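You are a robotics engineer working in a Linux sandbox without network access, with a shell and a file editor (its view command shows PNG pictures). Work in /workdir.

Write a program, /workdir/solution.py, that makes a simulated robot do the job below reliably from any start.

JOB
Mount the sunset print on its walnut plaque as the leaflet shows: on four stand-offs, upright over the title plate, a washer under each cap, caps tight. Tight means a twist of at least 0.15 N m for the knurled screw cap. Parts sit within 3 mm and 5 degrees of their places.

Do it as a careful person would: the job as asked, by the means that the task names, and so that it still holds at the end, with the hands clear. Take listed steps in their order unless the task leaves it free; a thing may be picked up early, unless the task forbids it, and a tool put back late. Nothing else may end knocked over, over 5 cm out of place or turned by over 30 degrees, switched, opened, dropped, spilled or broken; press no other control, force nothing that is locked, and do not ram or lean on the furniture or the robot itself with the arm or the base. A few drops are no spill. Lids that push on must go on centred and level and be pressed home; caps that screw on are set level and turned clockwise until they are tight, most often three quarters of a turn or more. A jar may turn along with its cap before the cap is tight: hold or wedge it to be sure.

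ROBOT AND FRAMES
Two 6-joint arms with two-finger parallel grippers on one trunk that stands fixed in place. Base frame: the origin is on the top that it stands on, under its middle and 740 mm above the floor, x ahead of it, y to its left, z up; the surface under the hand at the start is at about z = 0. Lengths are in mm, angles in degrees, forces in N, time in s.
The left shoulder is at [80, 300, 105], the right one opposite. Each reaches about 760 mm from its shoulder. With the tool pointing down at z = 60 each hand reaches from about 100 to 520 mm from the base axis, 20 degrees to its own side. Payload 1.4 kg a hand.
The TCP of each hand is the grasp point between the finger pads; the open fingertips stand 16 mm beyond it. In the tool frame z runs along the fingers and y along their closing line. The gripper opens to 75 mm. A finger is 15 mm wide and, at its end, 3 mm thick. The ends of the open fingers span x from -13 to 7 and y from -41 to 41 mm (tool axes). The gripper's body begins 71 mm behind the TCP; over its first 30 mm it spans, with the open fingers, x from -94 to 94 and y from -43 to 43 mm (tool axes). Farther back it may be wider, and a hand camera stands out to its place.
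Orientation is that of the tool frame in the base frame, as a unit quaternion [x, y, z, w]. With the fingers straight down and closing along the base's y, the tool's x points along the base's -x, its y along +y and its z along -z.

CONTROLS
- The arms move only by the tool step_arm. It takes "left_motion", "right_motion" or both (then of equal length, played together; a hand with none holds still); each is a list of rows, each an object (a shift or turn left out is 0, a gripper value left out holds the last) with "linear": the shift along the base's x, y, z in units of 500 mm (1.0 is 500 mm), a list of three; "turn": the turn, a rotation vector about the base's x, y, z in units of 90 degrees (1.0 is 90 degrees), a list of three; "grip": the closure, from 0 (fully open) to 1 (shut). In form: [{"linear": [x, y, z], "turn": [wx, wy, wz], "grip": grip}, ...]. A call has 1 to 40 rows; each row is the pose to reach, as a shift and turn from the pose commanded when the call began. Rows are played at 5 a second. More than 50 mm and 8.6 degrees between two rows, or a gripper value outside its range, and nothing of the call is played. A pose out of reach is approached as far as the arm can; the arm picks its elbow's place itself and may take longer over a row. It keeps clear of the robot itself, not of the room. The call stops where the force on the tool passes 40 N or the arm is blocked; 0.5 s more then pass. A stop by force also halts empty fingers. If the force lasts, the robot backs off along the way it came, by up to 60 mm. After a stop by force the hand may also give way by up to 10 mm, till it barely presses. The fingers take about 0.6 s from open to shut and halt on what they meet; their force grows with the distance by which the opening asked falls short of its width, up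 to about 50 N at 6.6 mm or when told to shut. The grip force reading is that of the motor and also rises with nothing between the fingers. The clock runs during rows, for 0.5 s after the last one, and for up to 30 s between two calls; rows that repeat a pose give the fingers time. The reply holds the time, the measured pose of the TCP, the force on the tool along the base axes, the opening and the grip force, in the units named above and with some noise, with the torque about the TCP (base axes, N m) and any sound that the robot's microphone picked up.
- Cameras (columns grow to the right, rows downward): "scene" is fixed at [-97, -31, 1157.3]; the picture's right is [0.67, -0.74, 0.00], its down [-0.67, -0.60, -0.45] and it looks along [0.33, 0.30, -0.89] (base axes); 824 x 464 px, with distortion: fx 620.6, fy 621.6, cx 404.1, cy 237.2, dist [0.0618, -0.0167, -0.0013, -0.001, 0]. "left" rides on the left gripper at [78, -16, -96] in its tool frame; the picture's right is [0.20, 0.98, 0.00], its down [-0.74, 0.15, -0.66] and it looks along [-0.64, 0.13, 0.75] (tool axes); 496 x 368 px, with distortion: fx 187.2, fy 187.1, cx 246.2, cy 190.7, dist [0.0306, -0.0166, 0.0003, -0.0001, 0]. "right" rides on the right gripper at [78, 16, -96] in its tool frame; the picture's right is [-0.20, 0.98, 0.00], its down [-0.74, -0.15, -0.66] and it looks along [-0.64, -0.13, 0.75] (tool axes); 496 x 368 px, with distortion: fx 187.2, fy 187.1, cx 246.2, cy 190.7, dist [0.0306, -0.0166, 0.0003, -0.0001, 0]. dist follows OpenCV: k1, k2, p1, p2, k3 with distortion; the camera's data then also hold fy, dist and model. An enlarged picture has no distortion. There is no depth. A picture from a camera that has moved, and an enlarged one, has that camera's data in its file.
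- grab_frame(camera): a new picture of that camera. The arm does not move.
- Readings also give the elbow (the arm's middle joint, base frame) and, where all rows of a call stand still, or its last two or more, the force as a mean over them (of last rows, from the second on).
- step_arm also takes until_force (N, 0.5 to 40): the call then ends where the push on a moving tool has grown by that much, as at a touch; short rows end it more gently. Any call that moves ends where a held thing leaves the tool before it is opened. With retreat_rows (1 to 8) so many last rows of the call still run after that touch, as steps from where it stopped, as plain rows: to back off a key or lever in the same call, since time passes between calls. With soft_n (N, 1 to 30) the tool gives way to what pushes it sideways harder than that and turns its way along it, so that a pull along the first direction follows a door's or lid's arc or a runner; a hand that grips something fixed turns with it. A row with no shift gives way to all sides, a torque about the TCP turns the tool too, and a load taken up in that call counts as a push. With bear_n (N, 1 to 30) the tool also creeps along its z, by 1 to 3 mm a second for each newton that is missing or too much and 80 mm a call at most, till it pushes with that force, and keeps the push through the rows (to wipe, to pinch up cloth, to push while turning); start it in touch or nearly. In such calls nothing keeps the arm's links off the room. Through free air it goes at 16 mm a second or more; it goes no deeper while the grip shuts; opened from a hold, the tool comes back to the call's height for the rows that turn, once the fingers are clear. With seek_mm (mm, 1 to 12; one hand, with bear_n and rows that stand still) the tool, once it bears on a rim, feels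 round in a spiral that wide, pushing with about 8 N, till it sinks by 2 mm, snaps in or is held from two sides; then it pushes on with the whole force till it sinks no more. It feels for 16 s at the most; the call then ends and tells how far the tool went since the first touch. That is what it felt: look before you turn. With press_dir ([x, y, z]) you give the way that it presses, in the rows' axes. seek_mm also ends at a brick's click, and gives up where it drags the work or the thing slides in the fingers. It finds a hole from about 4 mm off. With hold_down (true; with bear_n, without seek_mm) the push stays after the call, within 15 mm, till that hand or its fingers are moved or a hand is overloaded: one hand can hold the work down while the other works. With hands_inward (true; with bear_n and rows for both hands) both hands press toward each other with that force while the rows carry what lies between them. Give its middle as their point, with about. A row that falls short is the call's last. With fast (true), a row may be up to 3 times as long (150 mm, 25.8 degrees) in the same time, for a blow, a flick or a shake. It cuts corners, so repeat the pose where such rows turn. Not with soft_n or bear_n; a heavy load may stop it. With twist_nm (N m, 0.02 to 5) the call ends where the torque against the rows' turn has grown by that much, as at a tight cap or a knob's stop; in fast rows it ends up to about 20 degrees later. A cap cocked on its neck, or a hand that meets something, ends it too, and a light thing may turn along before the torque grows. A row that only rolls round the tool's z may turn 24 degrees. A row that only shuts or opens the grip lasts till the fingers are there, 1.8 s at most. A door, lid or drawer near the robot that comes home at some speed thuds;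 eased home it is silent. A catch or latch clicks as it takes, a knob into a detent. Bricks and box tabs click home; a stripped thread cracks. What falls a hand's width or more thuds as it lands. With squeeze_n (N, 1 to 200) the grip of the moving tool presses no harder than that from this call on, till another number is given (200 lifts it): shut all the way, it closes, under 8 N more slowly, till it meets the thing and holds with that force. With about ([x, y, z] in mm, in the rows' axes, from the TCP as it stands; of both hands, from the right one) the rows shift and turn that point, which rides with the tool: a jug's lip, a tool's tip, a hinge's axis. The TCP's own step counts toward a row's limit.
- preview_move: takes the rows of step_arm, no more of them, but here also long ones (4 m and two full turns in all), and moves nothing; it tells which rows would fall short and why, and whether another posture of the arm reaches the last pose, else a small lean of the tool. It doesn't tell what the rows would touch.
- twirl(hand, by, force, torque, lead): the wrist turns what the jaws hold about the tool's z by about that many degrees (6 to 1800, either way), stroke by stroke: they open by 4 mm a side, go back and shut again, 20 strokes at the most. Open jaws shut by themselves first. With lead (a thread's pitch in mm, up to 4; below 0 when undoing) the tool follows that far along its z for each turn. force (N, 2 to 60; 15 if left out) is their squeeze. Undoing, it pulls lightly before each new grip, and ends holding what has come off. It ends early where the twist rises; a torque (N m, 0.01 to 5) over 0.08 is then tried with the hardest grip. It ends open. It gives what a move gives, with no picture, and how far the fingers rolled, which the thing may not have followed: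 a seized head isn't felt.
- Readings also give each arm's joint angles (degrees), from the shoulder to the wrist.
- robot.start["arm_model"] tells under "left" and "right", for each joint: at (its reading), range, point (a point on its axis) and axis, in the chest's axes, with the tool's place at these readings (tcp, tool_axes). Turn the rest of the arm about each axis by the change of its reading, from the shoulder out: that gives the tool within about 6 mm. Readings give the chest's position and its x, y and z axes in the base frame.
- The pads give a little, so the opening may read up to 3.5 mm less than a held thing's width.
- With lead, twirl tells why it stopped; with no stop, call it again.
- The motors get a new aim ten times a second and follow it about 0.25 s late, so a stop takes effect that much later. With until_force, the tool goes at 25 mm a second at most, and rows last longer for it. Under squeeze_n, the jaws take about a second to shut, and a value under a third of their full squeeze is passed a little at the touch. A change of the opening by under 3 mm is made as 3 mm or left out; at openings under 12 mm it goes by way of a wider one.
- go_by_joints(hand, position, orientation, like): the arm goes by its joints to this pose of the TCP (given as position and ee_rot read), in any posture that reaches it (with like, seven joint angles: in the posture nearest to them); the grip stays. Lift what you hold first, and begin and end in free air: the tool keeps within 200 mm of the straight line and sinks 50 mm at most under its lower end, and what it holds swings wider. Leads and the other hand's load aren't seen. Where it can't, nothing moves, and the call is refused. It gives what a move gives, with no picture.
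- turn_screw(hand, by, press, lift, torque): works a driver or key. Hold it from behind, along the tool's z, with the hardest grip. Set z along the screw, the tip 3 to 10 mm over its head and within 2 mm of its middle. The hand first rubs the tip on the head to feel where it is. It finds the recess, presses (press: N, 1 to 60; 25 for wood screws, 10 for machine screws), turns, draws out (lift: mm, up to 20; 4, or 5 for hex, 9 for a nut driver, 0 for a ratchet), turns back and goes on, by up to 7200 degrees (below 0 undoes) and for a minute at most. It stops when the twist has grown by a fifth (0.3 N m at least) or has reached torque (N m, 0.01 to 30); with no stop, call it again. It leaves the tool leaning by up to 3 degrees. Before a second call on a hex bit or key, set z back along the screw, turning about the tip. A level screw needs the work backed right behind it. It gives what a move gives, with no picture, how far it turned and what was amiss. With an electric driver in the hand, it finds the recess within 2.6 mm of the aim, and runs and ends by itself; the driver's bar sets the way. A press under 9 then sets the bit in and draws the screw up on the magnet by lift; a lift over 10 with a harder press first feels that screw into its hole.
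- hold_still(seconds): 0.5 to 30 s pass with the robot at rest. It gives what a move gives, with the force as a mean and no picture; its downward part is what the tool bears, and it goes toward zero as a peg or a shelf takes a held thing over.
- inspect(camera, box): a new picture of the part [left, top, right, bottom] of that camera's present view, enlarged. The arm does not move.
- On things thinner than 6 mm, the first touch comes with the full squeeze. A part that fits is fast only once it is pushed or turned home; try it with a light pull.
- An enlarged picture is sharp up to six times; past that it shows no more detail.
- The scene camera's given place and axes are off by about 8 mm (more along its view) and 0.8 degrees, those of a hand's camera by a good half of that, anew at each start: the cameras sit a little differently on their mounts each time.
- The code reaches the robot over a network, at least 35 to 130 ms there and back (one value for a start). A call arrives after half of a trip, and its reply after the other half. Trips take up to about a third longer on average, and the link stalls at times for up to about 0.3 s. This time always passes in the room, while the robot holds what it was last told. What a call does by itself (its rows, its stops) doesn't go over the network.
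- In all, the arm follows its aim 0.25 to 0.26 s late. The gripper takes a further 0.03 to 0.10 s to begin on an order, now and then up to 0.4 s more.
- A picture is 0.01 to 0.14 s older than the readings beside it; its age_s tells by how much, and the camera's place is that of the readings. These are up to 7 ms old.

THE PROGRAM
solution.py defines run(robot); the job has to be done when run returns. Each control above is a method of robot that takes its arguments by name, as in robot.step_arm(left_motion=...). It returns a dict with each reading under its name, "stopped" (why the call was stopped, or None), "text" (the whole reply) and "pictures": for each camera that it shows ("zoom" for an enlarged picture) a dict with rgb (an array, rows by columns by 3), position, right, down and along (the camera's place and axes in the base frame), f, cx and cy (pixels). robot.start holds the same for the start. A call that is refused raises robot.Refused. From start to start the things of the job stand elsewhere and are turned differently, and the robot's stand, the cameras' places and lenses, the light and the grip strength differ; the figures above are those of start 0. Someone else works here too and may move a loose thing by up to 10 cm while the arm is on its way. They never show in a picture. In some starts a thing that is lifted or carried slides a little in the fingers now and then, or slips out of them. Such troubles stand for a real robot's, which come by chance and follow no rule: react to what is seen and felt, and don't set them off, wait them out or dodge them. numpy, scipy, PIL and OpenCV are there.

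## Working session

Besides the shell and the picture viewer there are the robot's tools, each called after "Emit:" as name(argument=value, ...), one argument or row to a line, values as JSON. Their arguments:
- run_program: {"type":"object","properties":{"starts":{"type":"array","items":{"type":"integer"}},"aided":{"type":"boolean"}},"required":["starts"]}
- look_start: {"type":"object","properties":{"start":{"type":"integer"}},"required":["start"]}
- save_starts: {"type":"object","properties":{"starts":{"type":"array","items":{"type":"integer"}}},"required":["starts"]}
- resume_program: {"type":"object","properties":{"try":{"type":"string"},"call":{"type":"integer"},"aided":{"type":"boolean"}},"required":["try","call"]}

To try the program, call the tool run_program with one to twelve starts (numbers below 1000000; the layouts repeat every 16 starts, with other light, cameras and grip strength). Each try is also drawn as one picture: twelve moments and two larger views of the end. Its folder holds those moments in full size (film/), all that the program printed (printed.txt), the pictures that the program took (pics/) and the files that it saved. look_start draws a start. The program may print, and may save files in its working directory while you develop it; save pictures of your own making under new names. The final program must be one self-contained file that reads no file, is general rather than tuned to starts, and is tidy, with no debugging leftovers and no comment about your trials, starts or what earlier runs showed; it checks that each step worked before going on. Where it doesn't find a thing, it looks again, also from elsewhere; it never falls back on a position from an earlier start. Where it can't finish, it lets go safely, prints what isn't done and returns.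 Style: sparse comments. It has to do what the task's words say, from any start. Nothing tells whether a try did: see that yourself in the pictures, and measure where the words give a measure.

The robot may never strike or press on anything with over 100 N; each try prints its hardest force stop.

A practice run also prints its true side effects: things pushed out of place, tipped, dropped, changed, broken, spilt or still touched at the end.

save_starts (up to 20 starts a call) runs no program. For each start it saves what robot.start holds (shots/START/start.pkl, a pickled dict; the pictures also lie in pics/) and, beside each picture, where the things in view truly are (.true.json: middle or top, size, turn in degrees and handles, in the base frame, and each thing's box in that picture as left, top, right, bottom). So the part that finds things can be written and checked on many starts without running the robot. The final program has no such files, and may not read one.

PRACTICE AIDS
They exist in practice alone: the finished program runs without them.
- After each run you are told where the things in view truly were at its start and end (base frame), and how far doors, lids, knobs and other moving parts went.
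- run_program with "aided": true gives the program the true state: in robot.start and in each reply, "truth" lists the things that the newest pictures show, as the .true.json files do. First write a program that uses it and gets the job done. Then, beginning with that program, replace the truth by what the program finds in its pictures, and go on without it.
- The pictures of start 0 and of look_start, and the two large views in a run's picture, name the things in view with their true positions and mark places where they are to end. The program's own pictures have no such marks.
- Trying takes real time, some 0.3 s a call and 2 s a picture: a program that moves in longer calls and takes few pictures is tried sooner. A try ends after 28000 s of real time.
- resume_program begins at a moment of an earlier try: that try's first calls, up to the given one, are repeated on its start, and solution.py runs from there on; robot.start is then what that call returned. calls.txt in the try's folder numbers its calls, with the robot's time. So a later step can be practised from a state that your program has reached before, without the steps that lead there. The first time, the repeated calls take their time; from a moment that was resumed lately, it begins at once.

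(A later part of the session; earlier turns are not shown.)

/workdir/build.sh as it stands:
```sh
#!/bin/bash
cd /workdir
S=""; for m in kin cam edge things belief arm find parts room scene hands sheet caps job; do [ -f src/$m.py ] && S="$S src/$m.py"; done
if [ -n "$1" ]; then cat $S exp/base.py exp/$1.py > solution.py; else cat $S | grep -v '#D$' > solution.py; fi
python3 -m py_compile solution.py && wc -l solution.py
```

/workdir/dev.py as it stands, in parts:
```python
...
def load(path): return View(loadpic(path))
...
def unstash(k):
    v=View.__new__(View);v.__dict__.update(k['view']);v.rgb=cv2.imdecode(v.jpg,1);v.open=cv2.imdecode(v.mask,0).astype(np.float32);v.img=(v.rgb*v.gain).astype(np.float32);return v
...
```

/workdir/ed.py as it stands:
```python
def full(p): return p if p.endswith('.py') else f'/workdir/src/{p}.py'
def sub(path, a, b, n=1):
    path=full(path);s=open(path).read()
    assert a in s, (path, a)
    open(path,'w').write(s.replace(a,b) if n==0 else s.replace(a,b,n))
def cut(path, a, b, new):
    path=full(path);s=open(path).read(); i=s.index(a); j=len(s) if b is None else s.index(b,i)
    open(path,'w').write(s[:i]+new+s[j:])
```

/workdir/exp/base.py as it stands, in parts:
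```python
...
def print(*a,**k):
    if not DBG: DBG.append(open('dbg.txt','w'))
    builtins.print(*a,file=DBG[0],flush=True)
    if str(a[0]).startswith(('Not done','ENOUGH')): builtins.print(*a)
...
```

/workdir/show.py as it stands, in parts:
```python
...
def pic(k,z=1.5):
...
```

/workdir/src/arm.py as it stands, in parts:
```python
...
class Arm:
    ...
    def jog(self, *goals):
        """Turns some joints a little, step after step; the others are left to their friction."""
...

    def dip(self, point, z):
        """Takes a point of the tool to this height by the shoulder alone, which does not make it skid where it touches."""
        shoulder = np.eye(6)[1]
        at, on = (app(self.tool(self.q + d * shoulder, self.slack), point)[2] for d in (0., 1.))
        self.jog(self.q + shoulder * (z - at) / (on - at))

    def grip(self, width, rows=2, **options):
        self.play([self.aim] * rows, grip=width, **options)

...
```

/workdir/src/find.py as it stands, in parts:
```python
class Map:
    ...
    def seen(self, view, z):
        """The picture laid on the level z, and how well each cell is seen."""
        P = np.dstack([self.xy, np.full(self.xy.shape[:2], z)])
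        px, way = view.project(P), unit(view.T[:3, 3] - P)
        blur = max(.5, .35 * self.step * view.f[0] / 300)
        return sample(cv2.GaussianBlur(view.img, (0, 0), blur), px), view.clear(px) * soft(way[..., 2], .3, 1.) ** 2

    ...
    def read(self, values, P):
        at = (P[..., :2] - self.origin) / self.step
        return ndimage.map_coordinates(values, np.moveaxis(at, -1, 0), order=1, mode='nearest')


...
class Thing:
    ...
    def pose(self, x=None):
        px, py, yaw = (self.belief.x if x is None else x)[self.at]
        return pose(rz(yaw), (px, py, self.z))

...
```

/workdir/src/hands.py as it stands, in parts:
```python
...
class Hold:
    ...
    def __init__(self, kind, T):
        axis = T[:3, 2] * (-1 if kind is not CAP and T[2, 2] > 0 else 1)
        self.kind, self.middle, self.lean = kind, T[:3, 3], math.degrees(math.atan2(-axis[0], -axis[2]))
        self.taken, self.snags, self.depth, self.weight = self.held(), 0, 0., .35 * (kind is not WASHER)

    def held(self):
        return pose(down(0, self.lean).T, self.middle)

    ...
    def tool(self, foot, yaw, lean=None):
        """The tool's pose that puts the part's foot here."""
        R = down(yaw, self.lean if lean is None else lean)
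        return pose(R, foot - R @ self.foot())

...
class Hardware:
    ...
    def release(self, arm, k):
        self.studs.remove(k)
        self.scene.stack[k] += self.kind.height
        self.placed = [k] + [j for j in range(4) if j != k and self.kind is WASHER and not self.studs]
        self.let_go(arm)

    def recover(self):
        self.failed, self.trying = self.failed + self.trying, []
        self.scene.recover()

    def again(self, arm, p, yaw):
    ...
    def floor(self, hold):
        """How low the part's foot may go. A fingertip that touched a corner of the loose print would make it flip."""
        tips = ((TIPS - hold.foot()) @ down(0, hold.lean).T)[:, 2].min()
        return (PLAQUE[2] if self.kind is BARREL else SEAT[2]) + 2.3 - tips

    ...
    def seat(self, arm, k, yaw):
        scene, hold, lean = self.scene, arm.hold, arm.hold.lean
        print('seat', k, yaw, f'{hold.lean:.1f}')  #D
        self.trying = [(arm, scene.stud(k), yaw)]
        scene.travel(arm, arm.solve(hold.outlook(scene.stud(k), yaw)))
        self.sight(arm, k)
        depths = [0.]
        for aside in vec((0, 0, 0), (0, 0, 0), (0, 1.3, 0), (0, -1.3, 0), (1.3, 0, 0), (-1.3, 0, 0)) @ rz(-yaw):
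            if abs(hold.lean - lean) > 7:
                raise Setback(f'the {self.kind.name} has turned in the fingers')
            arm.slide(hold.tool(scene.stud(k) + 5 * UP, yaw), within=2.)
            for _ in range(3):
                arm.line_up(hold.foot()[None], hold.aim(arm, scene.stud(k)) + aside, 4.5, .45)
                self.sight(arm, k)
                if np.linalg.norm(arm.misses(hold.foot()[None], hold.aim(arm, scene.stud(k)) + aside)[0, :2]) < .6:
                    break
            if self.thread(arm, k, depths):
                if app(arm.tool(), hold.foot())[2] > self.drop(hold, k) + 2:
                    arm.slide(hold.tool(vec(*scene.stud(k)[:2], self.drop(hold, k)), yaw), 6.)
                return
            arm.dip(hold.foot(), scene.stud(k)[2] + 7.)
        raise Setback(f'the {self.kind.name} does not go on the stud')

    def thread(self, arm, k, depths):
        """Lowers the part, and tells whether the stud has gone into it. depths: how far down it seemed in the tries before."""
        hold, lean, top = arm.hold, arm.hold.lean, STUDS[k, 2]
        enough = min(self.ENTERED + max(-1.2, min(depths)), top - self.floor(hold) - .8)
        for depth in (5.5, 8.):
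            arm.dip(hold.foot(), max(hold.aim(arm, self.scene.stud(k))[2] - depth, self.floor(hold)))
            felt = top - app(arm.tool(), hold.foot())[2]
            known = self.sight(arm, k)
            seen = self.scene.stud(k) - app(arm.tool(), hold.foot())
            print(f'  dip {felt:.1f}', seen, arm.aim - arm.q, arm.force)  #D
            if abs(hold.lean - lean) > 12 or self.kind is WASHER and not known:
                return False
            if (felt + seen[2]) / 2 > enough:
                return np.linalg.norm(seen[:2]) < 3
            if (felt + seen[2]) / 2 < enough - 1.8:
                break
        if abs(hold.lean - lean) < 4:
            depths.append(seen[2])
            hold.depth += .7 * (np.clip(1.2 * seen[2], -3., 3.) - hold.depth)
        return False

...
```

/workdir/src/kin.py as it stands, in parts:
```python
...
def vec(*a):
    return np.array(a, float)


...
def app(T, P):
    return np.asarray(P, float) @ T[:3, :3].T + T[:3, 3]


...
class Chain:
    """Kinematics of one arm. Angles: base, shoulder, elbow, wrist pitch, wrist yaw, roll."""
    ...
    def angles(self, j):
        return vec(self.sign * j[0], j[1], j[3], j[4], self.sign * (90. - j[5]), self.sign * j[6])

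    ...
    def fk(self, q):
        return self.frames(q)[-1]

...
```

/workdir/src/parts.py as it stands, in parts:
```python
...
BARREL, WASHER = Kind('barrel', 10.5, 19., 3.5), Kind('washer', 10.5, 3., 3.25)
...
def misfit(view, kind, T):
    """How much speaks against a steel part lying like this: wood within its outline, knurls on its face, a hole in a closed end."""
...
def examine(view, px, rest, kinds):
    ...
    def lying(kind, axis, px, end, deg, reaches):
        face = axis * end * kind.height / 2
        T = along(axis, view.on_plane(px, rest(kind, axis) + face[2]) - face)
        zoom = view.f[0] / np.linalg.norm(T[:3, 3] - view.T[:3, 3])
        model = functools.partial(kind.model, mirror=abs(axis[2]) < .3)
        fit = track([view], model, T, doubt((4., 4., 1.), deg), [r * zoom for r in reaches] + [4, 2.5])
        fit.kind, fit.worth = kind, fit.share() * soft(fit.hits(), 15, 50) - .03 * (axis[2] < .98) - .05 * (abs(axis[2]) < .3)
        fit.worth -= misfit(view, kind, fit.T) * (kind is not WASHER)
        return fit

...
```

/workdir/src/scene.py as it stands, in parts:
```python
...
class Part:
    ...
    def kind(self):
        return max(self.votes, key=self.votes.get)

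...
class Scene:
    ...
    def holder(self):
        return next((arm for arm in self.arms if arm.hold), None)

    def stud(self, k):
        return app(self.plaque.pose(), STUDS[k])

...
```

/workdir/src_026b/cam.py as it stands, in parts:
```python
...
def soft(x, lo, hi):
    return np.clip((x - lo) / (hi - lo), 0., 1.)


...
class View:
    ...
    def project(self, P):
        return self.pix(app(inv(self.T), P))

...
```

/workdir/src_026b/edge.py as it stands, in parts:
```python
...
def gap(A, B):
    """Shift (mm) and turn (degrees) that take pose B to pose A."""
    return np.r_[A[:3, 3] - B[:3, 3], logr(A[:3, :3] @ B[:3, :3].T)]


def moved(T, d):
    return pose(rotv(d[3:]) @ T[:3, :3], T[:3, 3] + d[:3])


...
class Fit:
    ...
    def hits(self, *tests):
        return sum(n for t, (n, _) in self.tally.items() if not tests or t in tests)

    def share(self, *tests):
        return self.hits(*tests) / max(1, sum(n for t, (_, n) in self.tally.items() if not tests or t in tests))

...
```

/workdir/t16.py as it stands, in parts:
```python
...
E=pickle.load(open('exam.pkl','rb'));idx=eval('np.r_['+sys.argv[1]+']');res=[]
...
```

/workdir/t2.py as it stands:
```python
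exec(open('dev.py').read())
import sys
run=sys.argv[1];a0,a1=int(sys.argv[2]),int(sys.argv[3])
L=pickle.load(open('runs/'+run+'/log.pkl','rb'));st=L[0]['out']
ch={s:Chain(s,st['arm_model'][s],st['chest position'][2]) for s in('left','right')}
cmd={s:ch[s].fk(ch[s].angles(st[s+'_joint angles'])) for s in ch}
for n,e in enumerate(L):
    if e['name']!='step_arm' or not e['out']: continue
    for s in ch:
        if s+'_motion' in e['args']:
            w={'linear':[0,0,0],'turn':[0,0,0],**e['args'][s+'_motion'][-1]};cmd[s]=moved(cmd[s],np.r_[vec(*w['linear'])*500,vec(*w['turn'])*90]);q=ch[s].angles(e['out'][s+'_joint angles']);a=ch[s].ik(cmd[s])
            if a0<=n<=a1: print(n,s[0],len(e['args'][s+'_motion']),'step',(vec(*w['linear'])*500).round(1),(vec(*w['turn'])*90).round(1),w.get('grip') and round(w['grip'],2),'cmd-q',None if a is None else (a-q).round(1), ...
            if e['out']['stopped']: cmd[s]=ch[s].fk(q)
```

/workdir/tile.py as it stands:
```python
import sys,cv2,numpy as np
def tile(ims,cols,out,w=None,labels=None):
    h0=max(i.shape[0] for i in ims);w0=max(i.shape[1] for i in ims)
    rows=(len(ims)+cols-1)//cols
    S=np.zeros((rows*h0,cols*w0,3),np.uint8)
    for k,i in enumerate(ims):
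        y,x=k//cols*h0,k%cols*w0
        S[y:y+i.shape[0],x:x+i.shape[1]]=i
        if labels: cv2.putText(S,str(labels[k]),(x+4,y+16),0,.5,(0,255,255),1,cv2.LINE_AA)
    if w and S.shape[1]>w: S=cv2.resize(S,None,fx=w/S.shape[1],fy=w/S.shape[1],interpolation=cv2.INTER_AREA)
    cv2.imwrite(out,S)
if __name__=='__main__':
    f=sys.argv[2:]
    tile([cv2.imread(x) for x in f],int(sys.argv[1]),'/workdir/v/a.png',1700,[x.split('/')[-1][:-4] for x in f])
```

```bash
cd /workdir && python3 - <<'E'
s=open('t2.py').read()
s=s.replace("    if e['name']!='step_arm' or","    if e['name']=='go_by_joints' and e['out']: cmd[e['args']['hand']]=pose(Rot.from_quat(e['args']['orientation']).as_matrix(),e['args']['position'])\n    if e['name']!='step_arm' or")
open('t2.py','w').write(s)
E
python3 t2.py 026_start79 655 690 | cut -c1-170 | sed 's/  */ /g'
```

```text
655 r 3 step [ 0. -0.6 -0.3] [-0.2 -0. -0. ] None cmd-q [-0.4 1.6 -3.5 3.2 -1.4 0.7] q [ 60.1 50.7 47.9 72.4 20.2 104.2] F [-1.0, -1.5, -0.8] w 20.7 None 
656 r 3 step [ 0.3 -0.1 -0.2] [-0.1 -0.1 -0. ] None cmd-q [-0.4 1.6 -3.5 3.2 -1.5 0.7] q [ 60.1 50.7 47.9 72.4 20.2 104.2] F [-1.2, -1.5, 0.0] w 20.7 None 
657 r 3 step [ 0.3 -0.1 -0.2] [-0.1 -0.1 -0. ] None cmd-q [-0.4 1.6 -3. 2.8 -1.1 0.7] q [ 60.1 50.7 47.4 72.8 19.7 104.2] F [-3.1, -5.7, -0.7] w 20.7 None 
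658 r 6 step [-1.7 -1.8 -0.1] [ 0.7 -0.9 3. ] None cmd-q [-0.3 1.6 -2.9 2.7 -1.3 -0.5] q [ 60. 50.7 47.3 72.9 19.9 102.2] F [0.4, 1.8, 0.3] w 20.7 None 
661 r 3 step [-0.2 -0.4 -8.3] [-0.8 0.5 -0. ] None cmd-q [-0.3 2.6 -3. 2.7 -1.2 -0.4] q [ 60. 50.7 47.4 72.9 19.8 102.1] F [-2.9, -2.8, -1.7] w 20.7 None 
664 r 4 step [ 0.3 0.6 47.2] [ 4.7 -2.7 0. ] None cmd-q [-0.3 0.3 -3.3 2.6 -1. -0.4] q [ 60. 47.5 47.7 73. 19.6 102.1] F [3.2, 5.1, 1.8] w 20.7 None 
665 r 5 step [ -5.2 5.1 -38.6] [-2.9 5.8 -2.3] None cmd-q [-0.3 2.9 -2.8 2. 0.3 0.8] q [ 60. 49.2 48.9 72.1 21.3 103.9] F [-0.7, -1.8, 0.0] w 20.7 None 
666 r 3 step [ 4.2 -1.9 -3.2] [-0.9 -1.6 -0.3] None cmd-q [-0.3 2.7 -2.8 2. -1.3 0.7] q [ 60. 49.4 48.9 72.1 21.1 104. ] F [-2.2, -3.1, -0.5] w 20.7 None 
667 r 3 step [ 0.7 0. -1.5] [-0.4 -0.1 -0. ] None cmd-q [-0.3 2.4 -3.7 2.5 -1.5 0.7] q [ 60. 50.2 49. 72.1 21. 104. ] F [-3.6, -5.8, -2.0] w 20.7 None 
668 r 3 step [-0.1 -1.1 -0.9] [-0.4 0. -0. ] None cmd-q [-0.3 2.6 -3.8 2.9 -1.2 0.6] q [ 60. 50.2 48.9 72.1 20.5 104.1] F [-2.8, -3.5, -1.1] w 20.7 None 
669 r 3 step [-0.1 -0.2 -1.5] [-0.2 0.1 -0. ] None cmd-q [-0.3 2.7 -3.8 3. -1.2 0.6] q [ 60. 50.2 48.9 72.1 20.5 104.1] F [-1.6, -2.1, 0.2] w 20.7 None 
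670 r 3 step [-0. -0.1 -1.1] [-0.1 0.1 -0. ] None cmd-q [-0.2 2.9 -3.8 3. -1.2 0.6] q [ 59.9 50.2 48.9 72.1 20.5 104.1] F [0.2, -0.1, 1.3] w 20.7 None 
671 r 4 step [ 1.2 1.4 50.9] [ 4.7 -2.4 -1.7] None cmd-q [-0.2 -0.6 -3.6 2.8 -1.2 1. ] q [ 59.9 47.8 48.7 72.3 20.5 105.5] F [-0.9, 0.7, -1.0] w 20.7 None 
672 r 7 step [ -0.6 0.3 -43.1] [-4.2 2.8 -0.2] None cmd-q [-0.2 2.4 -3.6 3. -1.5 0.8] q [ 59.9 49.8 48.7 72.1 21.1 106. ] F [-2.1, -3.4, -1.2] w 20.7 None 
673 r 3 step [-0.4 -1.8 -0.8] [ 0.4 -1.1 2.4] None cmd-q [-0.2 2.4 -3.4 3. -1.3 -0.3] q [ 59.9 49.8 48.5 72.1 20.5 104.5] F [-4.4, -6.4, -1.7] w 20.7 None 
676 r 3 step [ -0.3 -0.6 -11. ] [-1.1 0.6 0. ] None cmd-q [-0.2 2.9 -3.4 3. -1.2 -0.3] q [ 59.9 50.6 48.5 72.1 20.4 104.5] F [-1.6, -4.0, -0.2] w 20.7 None 
679 r 3 step [ 0.5 0.9 45.7] [ 4.5 -2.7 -0. ] None cmd-q [-0.2 -0.7 -3.2 2.8 -1. -0.3] q [ 59.9 48.9 48.3 72.3 20.2 104.5] F [2.0, 2.1, -0.9] w 20.7 None 
680 r 4 step [ -6.2 2.1 -33.8] [-1.9 3.8 1.3] None cmd-q [-0.2 2.4 -3.2 2.4 0.5 -0.6] q [ 59.9 49.7 49.1 71.8 21.2 103.8] F [-3.2, -2.7, -0.3] w 20.7 None 
681 r 3 step [ 4.2 -1.9 -3.2] [-0.9 -1.6 -0.3] None cmd-q [-0.2 2.4 -3.2 2.4 -1.3 -0.3] q [ 59.9 49.7 49.1 71.8 21.1 103.5] F [-1.0, -0.6, 1.6] w 20.7 None 
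682 r 3 step [ 1.4 0.7 -0.1] [-0.7 0.3 -1.4] None cmd-q [-0.2 2.7 -3.9 3.1 -1.3 1. ] q [ 59.9 49.9 49. 71.8 20.9 103.7] F [-3.5, -6.9, -2.1] w 20.7 None 
683 r 7 step [1.1 0.1 4.9] [ 0.3 -0.5 -0.5] None cmd-q [-0.2 2.1 -3.3 3.1 -1.4 0.9] q [ 59.9 49.9 48.4 71.8 20.6 104.2] F [-3.7, -5.7, -1.2] w 20.7 None 
684 r 3 step [ -9. -14.5 -22. ] [-3.2 1.5 2.6] None cmd-q [-0.2 2. -1.3 3. -1.6 -0.6] q [ 59.9 50. 50.8 71.9 20.8 103. ] F [1.0, 2.2, 5.1] w 20.7 None 
685 r 4 step [ 7.3 10.4 53.4] [ 4.9 -2.1 -5.1] None cmd-q [-0.1 -0.3 -3.3 2.9 -1.1 0.7] q [ 59.8 47.3 50.6 72. 20.3 107.2] F [0.5, 1.2, 0.0] w 20.7 None 
686 r 3 step [ -5.1 5.1 -29.4] [-2.8 6. -3.3] None cmd-q [-0.1 2.2 -3.5 3.1 0.7 0.7] q [ 59.8 48.8 50.8 71.8 21.8 111.3] F [-4.5, -5.2, -2.2] w 20.7 None 
687 r 6 step [ 6.2 -1.1 -3.7] [-1.7 -1.1 -2.6] None cmd-q [-0.1 2.1 -3.4 3. -1.1 0.8] q [ 59.8 48.9 50.7 71.9 21.4 113.7] F [-1.4, -1.6, 0.3] w 20.7 None 
690 r 3 step [ -0.3 -0.5 -10.9] [-1.1 0.6 -0. ] None cmd-q [-0.1 3.3 -3.4 3. -1.1 0.5] q [ 59.8 49. 50.7 71.9 21.4 114. ] F [-0.3, 0.8, 1.6] w 20.7 None 
```

View /workdir/runs/026_start70/film.png

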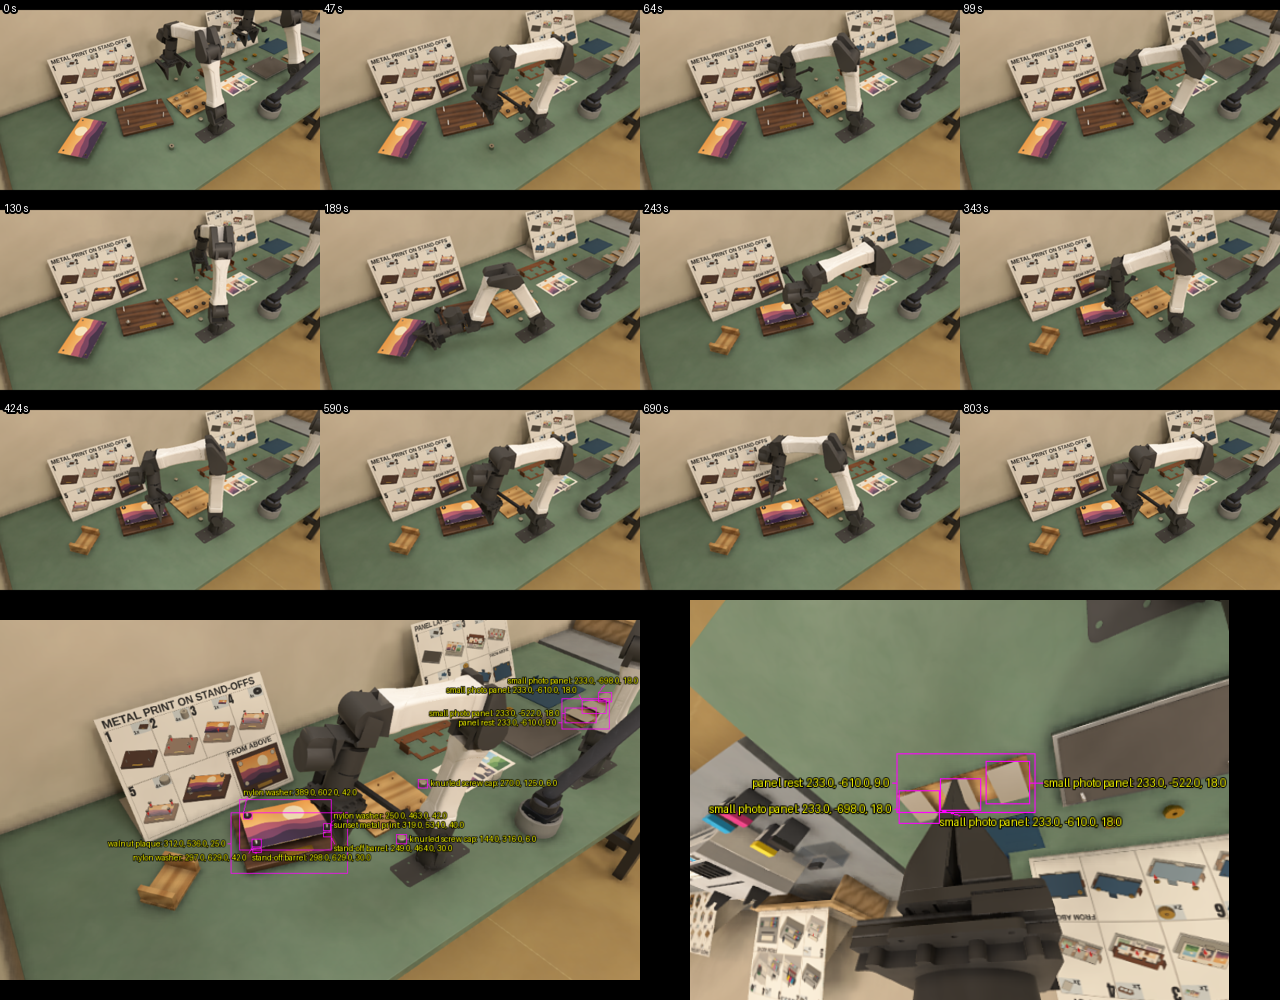

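```bash
cd /workdir && cat > t20.py <<'E'
exec(open('dev.py').read())
# offset between the assumed commanded pose and the real one, from the mean lag between settles
for run in sys.argv[1:]:
    L=pickle.load(open('runs/'+run+'/log.pkl','rb'));st=L[0]['out']
    ch={s:Chain(s,st['arm_model'][s],st['chest position'][2]) for s in('left','right')}
    cmd={s:ch[s].fk(ch[s].angles(st[s+'_joint angles'])) for s in ch};seg={s:[[None,[]]] for s in ch}
    for n,e in enumerate(L):
        if not e['out']: continue
        if e['name']=='go_by_joints':
            s=e['args']['hand'];cmd[s]=pose(Rot.from_quat(e['args']['orientation']).as_matrix(),e['args']['position'])
            seg[s].append([(n,gap(ch[s].fk(ch[s].angles(e['out'][s+'_joint angles'])),cmd[s]).round(1)),[]]);txt=e['out']['text']
        if e['name']!='step_arm': continue
        for s in ch:
            if s+'_motion' in e['args']:
                w={'linear':[0,0,0],'turn':[0,0,0],**e['args'][s+'_motion'][-1]};cmd[s]=moved(cmd[s],np.r_[vec(*w['linear'])*500,vec(*w['turn'])*90]);q=ch[s].angles(e['out'][s+'_joint angles'])
                if e['out']['stopped']: cmd[s]=ch[s].fk(q);seg[s].append([None,[]])
                else: seg[s][-1][1].append(gap(ch[s].fk(q),cmd[s]))
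    for s in ch:
        for g,d in seg[s]:
            if len(d)>15: print(run[4:],s[0],len(d),'mean lag',np.mean(d,0).round(1),'| measured-asked',g and g[1])
print(txt[:300])
E
python3 t20.py 026_start79 026_start64 026_start72 026_start74
```

```text
start79 l 114 mean lag [ 0.7  1.4  0.8  0.  -0.1 -0.1] | measured-asked None
start79 l 60 mean lag [-0.2  0.2  0.1  0.1  0.5  0.3] | measured-asked [ 0.2 -0.2  0.3 -0.1  0.   0.1]
start79 l 44 mean lag [ 3.6 -1.9  0.7 -0.2 -0.5 -0. ] | measured-asked [ 0.1  0.7  0.4  0.  -0.   0.1]
start79 r 205 mean lag [ 0.8 -0.1 -0.  -0.2  0.1 -0.1] | measured-asked None
start79 r 93 mean lag [-2.7  0.8  3.7  1.3 -0.1  0.4] | measured-asked [-0.3  0.1  0.1 -0.1 -0.1  0.1]
start64 l 238 mean lag [0.9 0.4 0.8 0.  0.  0.1] | measured-asked None
start64 l 55 mean lag [ 0.7  0.3  0.1 -0.3  0.2 -0.1] | measured-asked [-0.3 -0.4  0.1 -0.1  0.1  0.1]
start64 l 56 mean lag [ 0.4 -0.2  0.1 -0.1  0.4 -0.2] | measured-asked [-0.3 -0.4  0.  -0.2 -0.   0.2]
start64 l 68 mean lag [-0.2  0.5  0.2 -0.2  0.4 -0. ] | measured-asked [-0.1 -0.1  0.4 -0.1 -0.1  0.2]
start72 l 237 mean lag [-0.   0.1  1.3  0.2  0.1 -0.1] | measured-asked None
start72 l 57 mean lag [ 1.3 -0.9 -0.4 -0.4  0.1 -0. ] | measured-asked [-0.1  0.2  0.3 -0.   0.   0.1]
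start72 l 63 mean lag [ 1.7  0.1 -0.5 -0.5 -0.1 -0.1] | measured-asked [-0.3  0.2  0.3 -0.1  0.1  0.1]
start72 l 58 mean lag [-0.8 -0.3 -3.1 -0.6  0.7  0.2] | measured-asked [-0.6  0.2  0.4  0.  -0.   0.1]
start72 r 28 mean lag [-0.5  0.9  3.7  0.2  0.  -0.2] | measured-asked None
start74 l 202 mean lag [ 1.  -1.   1.7 -0.1 -0.1  0.1] | measured-asked None
start74 l 59 mean lag [ 0.4  0.1 -0.  -0.2  0.  -0. ] | measured-asked [-0.3  0.3  0.  -0.   0.1  0.2]
start74 l 55 mean lag [ 0.1  0.3 -0.8 -0.2  0.4 -0. ] | measured-asked [-0.2 -0.4  0.3 -0.2 -0.   0.1]
start74 l 52 mean lag [-0.4  0.8 -3.  -0.2  0.6  0.2] | measured-asked [-0.2  0.5  0.2 -0.   0.   0.1]
start74 r 24 mean lag [ 0.1  1.2  1.9 -0.1  0.2 -0.4] | measured-asked None
clock: 1193.4
left_position: [367.0, 464.8, 63.8]
left_ee_rot: [-0.677, 0.735, -0.014, 0.011]
left_wrist_force: [0.0, 0.0, -0.2]
left_ft_torque: [0.0, 0.0, -0.03]
left_width: 40.1
left_grip_force: 0.1
left_joint angles: [-34.5, 22.3, 0.0, 91.8, 64.5, 88.5, 50.8]
left_elbow: [159.1, 368.0, 349.1]
rig
```

```bash
cd /workdir && grep -n "\.dip(" src/*.py && python3 - <<'E'
from ed import *
cut('arm','    def dip(self, point, z):','    def grip(','''    def dip(self, point, z, free=np.inf):
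        """Takes a point of the tool to this height by the shoulder alone, which does not make it skid where it touches.

        Above the height free, only friction can have held it back."""
        shoulder = np.eye(6)[1]
        for _ in range(3):
            at, on = (app(self.tool(self.q + d * shoulder, self.slack), point)[2] for d in (0., 1.))
            self.jog(goal := self.q + shoulder * (z - at) / (on - at))
            if app(self.tool(), point)[2] < free:
                break
            self.kick[1, 1] += .45 * (goal - self.q)[1]

''')
sub('hands','''[2] - depth, self.floor(hold)))
''','''[2] - depth, self.floor(hold)), top + 1.5)
''')
sub('hands','''            if (felt + seen[2]) / 2 < enough - 1.8:
''','''            if (felt + seen[2]) / 2 < enough - 1.8 and self.kind is WASHER:
''')
sub('hands','''        self.failed, self.trying = self.failed + self.trying, []
        self.scene.recover()
''','''        """A part that has left the fingers on its way to a stud is looked for on that stud first."""
        self.failed, self.trying, arm = self.failed + self.trying, [], self.scene.holder()
        if arm and arm.width < self.kind.radius and arm.hold.stud in self.studs:
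            self.release(arm, arm.hold.stud)
        self.scene.recover()
''')
sub('hands','''        self.trying = [(arm, scene.stud(k), yaw)]
''','''        self.trying, hold.stud = [(arm, scene.stud(k), yaw)], k
''')
sub('hands','''self.held(), 0, 0., .35 * (kind is not WASHER)
''','''self.held(), 0, 0., .35 * (kind is not WASHER)
        self.stud = None
''')
E
./build.sh full && python3 lint.py; (python3 t16.py 0:280 > a1.txt &  python3 t16.py 280:560 > a2.txt; wait); cat a1.txt a2.txt | cut -c1-110
```

```text
src/hands.py:294:            arm.dip(hold.foot(), scene.stud(k)[2] + 7.)
src/hands.py:302:            arm.dip(hold.foot(), max(hold.aim(arm, self.scene.stud(k))[2] - depth, self.floor(hold)))
2836 solution.py
globals? {}
attrs? {'go_by_joints': 'settle', 'equations': 'hand_faces', '__traceback__': 'carry_out'}
unused ['glob', 'io', 'persistent_id', 'persistent_load', 'restore', 'show', 'sys']
11 024_start34 barrel 0 | barrel 0.95 (was 0.95) tilt 1 dz 3.4 misfit 0.00 0s
79 024_start39 cap 24 | cap 0.82 (was 0.86) tilt 35 dz 0.5 misfit 0.00 1s
127 024_start45 barrel 0 | barrel 0.92 (was 0.97) tilt 7 dz 1.8 misfit 0.00 1s
143 024_start46 barrel 90 | barrel 0.66 (was 0.66) tilt 86 dz -2.9 misfit 0.00 3s
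177 025_start45 barrel 0 | barrel 0.86 (was 0.91) tilt 10 dz 2.0 misfit 0.00 1s
204 025_start47 washer 0 | washer 0.91 (was 0.96) tilt 11 dz 1.9 misfit 0.00 0s
235 025_start52 cap 29 | cap 0.84 (was 0.81) tilt 36 dz 0.3 misfit 0.00 3s
270 bad 7 misfit>.03: 4
315 026_start67 cap 29 | cap 0.50 (was 0.73) tilt 34 dz 0.1 misfit 0.00 3s
359 026_start68 cap 180 | barrel 0.47 (was 0.05) tilt 53 dz 8.1 misfit 0.00 3s
360 026_start68 cap 180 | cap 0.66 (was 0.91) tilt 179 dz 0.0 misfit 0.05 3s
361 026_start68 cap 180 | cap 0.64 (was 0.83) tilt 178 dz -1.1 misfit 0.00 3s
362 026_start68 cap 180 | barrel 0.73 (was 0.87) tilt 4 dz 3.6 misfit 0.00 3s
363 026_start68 cap 180 | cap 0.67 (was 0.87) tilt 178 dz -1.1 misfit 0.00 2s
365 026_start68 cap 180 | cap 0.69 (was 0.86) tilt 179 dz -1.1 misfit 0.00 2s
367 026_start68 cap 180 | cap 0.68 (was 0.89) tilt 179 dz -1.3 misfit 0.00 2s
368 026_start68 cap 180 | cap 0.70 (was 0.84) tilt 178 dz -0.5 misfit 0.00 2s
425 026_start72 cap 0 | cap 0.78 (was 0.92) tilt 1 dz 3.7 misfit 0.00 2s
439 026_start73 washer 0 | washer 0.67 (was 0.85) tilt 1 dz 1.2 misfit 0.00 1s
440 026_start73 washer 0 | washer 0.67 (was 0.75) tilt 1 dz 0.8 misfit 0.00 1s
441 026_start73 washer 0 | washer 0.67 (was 0.79) tilt 1 dz 0.5 misfit 0.00 1s
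445 026_start73 cap 0 | cap 0.88 (was 0.86) tilt 0 dz 4.7 misfit 0.00 0s
529 026_start78 cap 0 | cap 0.86 (was 0.97) tilt 3 dz -3.5 misfit 0.00 0s
265 bad 15 misfit>.03: 5
```

```bash
cd /workdir && cat >> t16.py <<'E'
if len(sys.argv)>2:
    exec(open('show.py').read().split("if __name__")[0].split("exec(open('/workdir/dev.py').read())")[1])
    def crop(k):
        im=pic(k,1.5);v=unstash(k);c=(v.project(k['T'][:3,3])*1.5).astype(int);c=np.clip(c,190,[im.shape[1]-190,im.shape[0]-190]);return im[c[1]-190:c[1]+190,c[0]-190:c[0]+190]
    tile([crop(E[i]) for i in idx],4,'/workdir/v/a.png',1500,[str(i) for i in idx])
E
python3 t16.py 438,439,440,441,425,361,204,143 v; grep -n "seen washer" -A1 runs/026_start73/dbg.txt | cut -c1-120
```

```text
438 026_start73 washer 0 | washer 0.85 (was 0.85) tilt 0 dz -0.1 misfit 0.00 0s
439 026_start73 washer 0 | washer 0.67 (was 0.85) tilt 1 dz 1.2 misfit 0.00 1s
440 026_start73 washer 0 | washer 0.67 (was 0.75) tilt 1 dz 0.8 misfit 0.00 1s
441 026_start73 washer 0 | washer 0.67 (was 0.79) tilt 1 dz 0.5 misfit 0.00 1s
425 026_start72 cap 0 | cap 0.78 (was 0.92) tilt 1 dz 3.7 misfit 0.00 2s
361 026_start68 cap 180 | cap 0.64 (was 0.83) tilt 178 dz -1.1 misfit 0.00 3s
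204 025_start47 washer 0 | washer 0.91 (was 0.96) tilt 11 dz 1.9 misfit 0.00 0s
143 024_start46 barrel 90 | barrel 0.66 (was 0.66) tilt 86 dz -2.9 misfit 0.00 3s
8 bad 7 misfit>.03: 0
122:  seen washer 0.85 [4.95 1.1  0.32] [-0. -0.  1.]
123:  seen washer 0.94 [-2.12 -1.45  4.12] [-0.    0.02  1.  ]
124-  shut 18.4 [-0.63 -0.01 -0.51  0.11  0.26 -0.15] [ 0.  -0.8  3.9]
--
129:  seen washer 0.90 [ 1.25 -1.55  1.18] [-0.01  0.    1.  ]
130-  shut 19.4 [-0.82  0.36 -0.53 -0.15  0.2   0.14] [1.4 0.4 4. ]
--
144:  seen washer 0.91 [ 2.12 -2.04  0.11] [-0.  0.  1.]
145:  seen washer 0.91 [-0.17  0.19 -0.02] [-0. -0.  1.]
146:  seen washer 0.94 [-0.49 -0.15  0.14] [-0.01  0.    1.  ]
147-  shut 19.4 [-0.64  0.11  0.54 -0.13  0.13  0.01] [ 1.  -0.5  5.7]
--
161:  seen washer 0.85 [7.45 1.68 0.37] [ 0.   -0.01  1.  ]
162-  shut 19.8 [-0.48  0.11 -1.81  0.19  0.03 -0.22] [ 0.8 -1.2  1.1]
--
179:  seen washer 0.85 [2.07 3.19 7.25] [-0.01  0.02  1.  ]
180:  seen washer 0.75 [-0.24 -0.14  0.57] [0.   0.17 0.99]
181:  seen washer 0.79 [-0.55 -0.62 -0.12] [-0.05  0.17  0.98]
182-  shut 0.0 [-0.07  0.6  -1.44 -0.07  0.01 -0.2 ] [ 0.  -0.2  3.1]
--
186:  seen washer 0.90 [-0.17 -8.51 -8.4 ] [-0.    0.05  1.  ]
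187-  shut 18.7 [-0.29 -0.54  0.19 -0.21  0.02 -0.  ] [ 0.1 -1.9  5. ]
```

View /workdir/v/a.png

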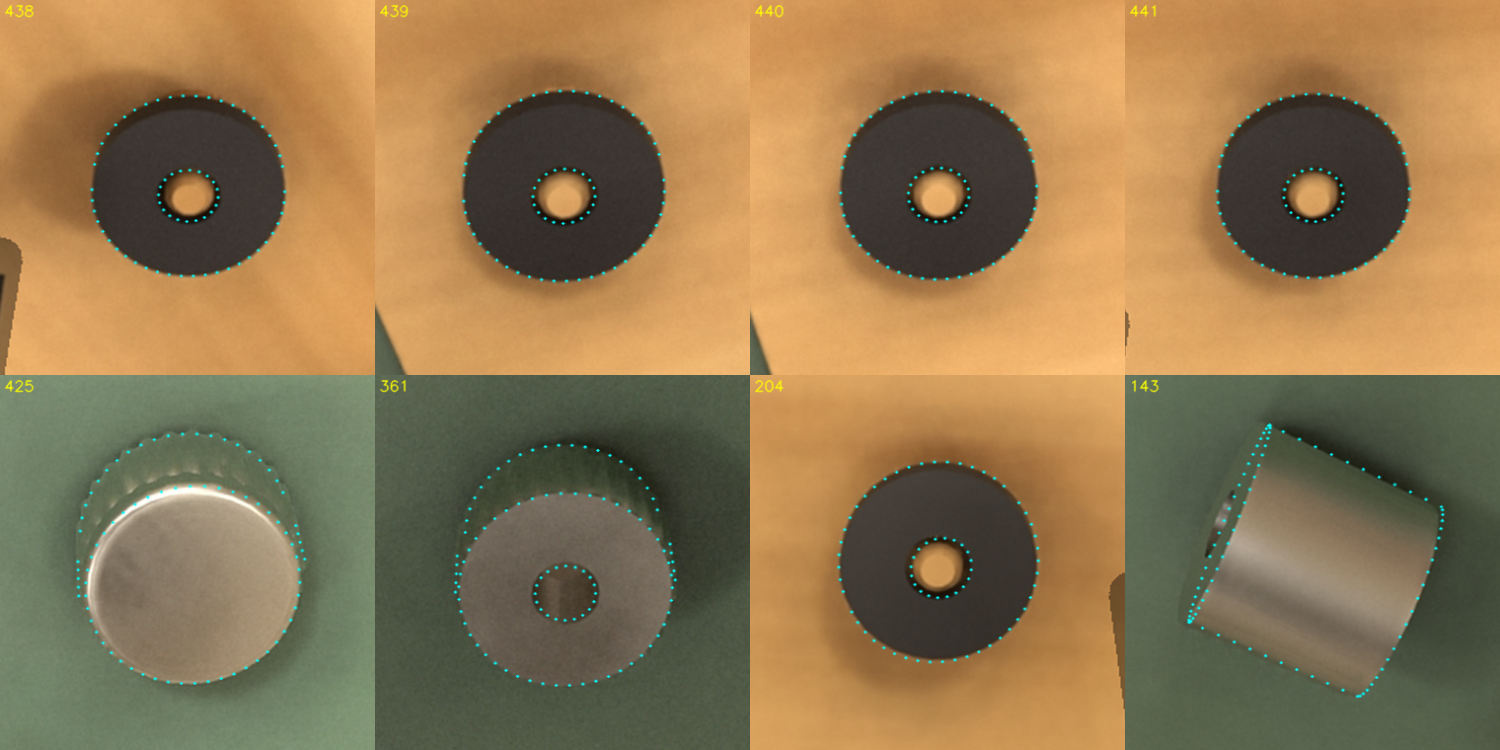

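```bash
cd /workdir && python3 - <<'E'
from ed import *
sub('parts','''        fit.kind, fit.worth = kind, fit.share() * soft(fit.hits(), 15, 50) - .03 * (axis[2] < .98) - .05 * (abs(axis[2]) < .3)
        fit.worth -= misfit(view, kind, fit.T) * (kind is not WASHER)
''','''        share = (fit.share() + fit.share(black_edge)) / 2 if kind is WASHER else fit.share() - misfit(view, kind, fit.T)
        fit.kind, fit.worth = kind, share * soft(fit.hits(), 15, 45) - .03 * (axis[2] < .98) - .05 * (abs(axis[2]) < .3)
''')
E
./build.sh full && python3 lint.py && python3 t16.py 200:208,386:389,438:442 && python3 t1.py 'range(16)' 2>&1 | cut -c1-150 | tail -18; rm -rf src_026b src_027; cp -r src src_027
```

```text
2836 solution.py
globals? {}
attrs? {'go_by_joints': 'settle', 'equations': 'hand_faces', '__traceback__': 'carry_out'}
unused ['glob', 'io', 'persistent_id', 'persistent_load', 'restore', 'show', 'sys']
15 bad 0 misfit>.03: 0
  onward 2.5 4.6 2.5 None
   vantage inf 878.582089459191
   lay tilt 14.0
  regard right 5.0 [  41. -173.  216.]
      dist 279 elev 51 face 64 vis 0.89 [ 20.  22.  82.  68.  50. 105.]
  regard left 1.4 [-22.   5. 259.]
      dist 260 elev 85 face None vis 0.97 [ 22.  -3.  97.  78.  21. 103.]
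   5s
== 15 [292. 112.] print plan ('r', 2, -20, -15, 1) 8.1
   take tilt 30.0
  onward 1.9 4.0 1.9 None
   vantage 3.734499524776645 316.2870066060879
   lay tilt 14.0
  regard left 3.7 [-49.  17. 218.]
      dist 224 elev 77 face 76 vis 0.94 [-75. -22. 117.  72.  31. 112.]
  regard right 2.0 [ 44. -42. 253.]
      dist 261 elev 76 face None vis 0.91 [36. 29. 68. 76. 35. 95.]
   7s
```

```bash
cd /workdir && python3 t1.py 'range(16)' 2>&1 | grep "^==" | cut -c1-100
```

```text
== 0 [301. 422.] print plan ('l', 1, 28, -15, 1) 4.4
== 1 [270. 391.] print plan ('l', 1, 0, 0, 1) 5.5
== 2 [316.  91.] print plan ('r', 2, 0, -30, 1) 6.4
== 3 [187. 569.] print plan ('l', 2, 0, 0, 1) 9.8
== 4 [221.  16.] print plan ('r', 2, 0, 0, 1) 5.7
== 5 [316. 431.] print plan ('l', 1, -28, -15, -1) 7.0
== 6 [309. 538.] print plan ('l', 1, 0, 30, 1) 2.5
== 7 [286. 215.] print plan ('l', 2, -20, -30, -1) 6.0
== 8 [281. 424.] print plan ('l', 1, -28, 15, 1) 6.4
== 9 [270. 399.] print plan ('l', 2, 0, 15, -1) 6.7
== 10 [315. 381.] print plan ('l', 1, 0, 0, 1) 3.5
== 11 [286. 410.] print plan ('l', 2, -40, 30, -1) 8.0
== 12 [280. 421.] print plan ('l', 1, 0, 15, 1) 7.1
== 13 [322. 105.] print plan ('l', 1, 55, 0, 1) 5.9
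== 14 [305. 537.] print plan ('l', 2, 0, -15, 1) 7.2
== 15 [292. 112.] print plan ('r', 2, -20, -15, 1) 8.1
```

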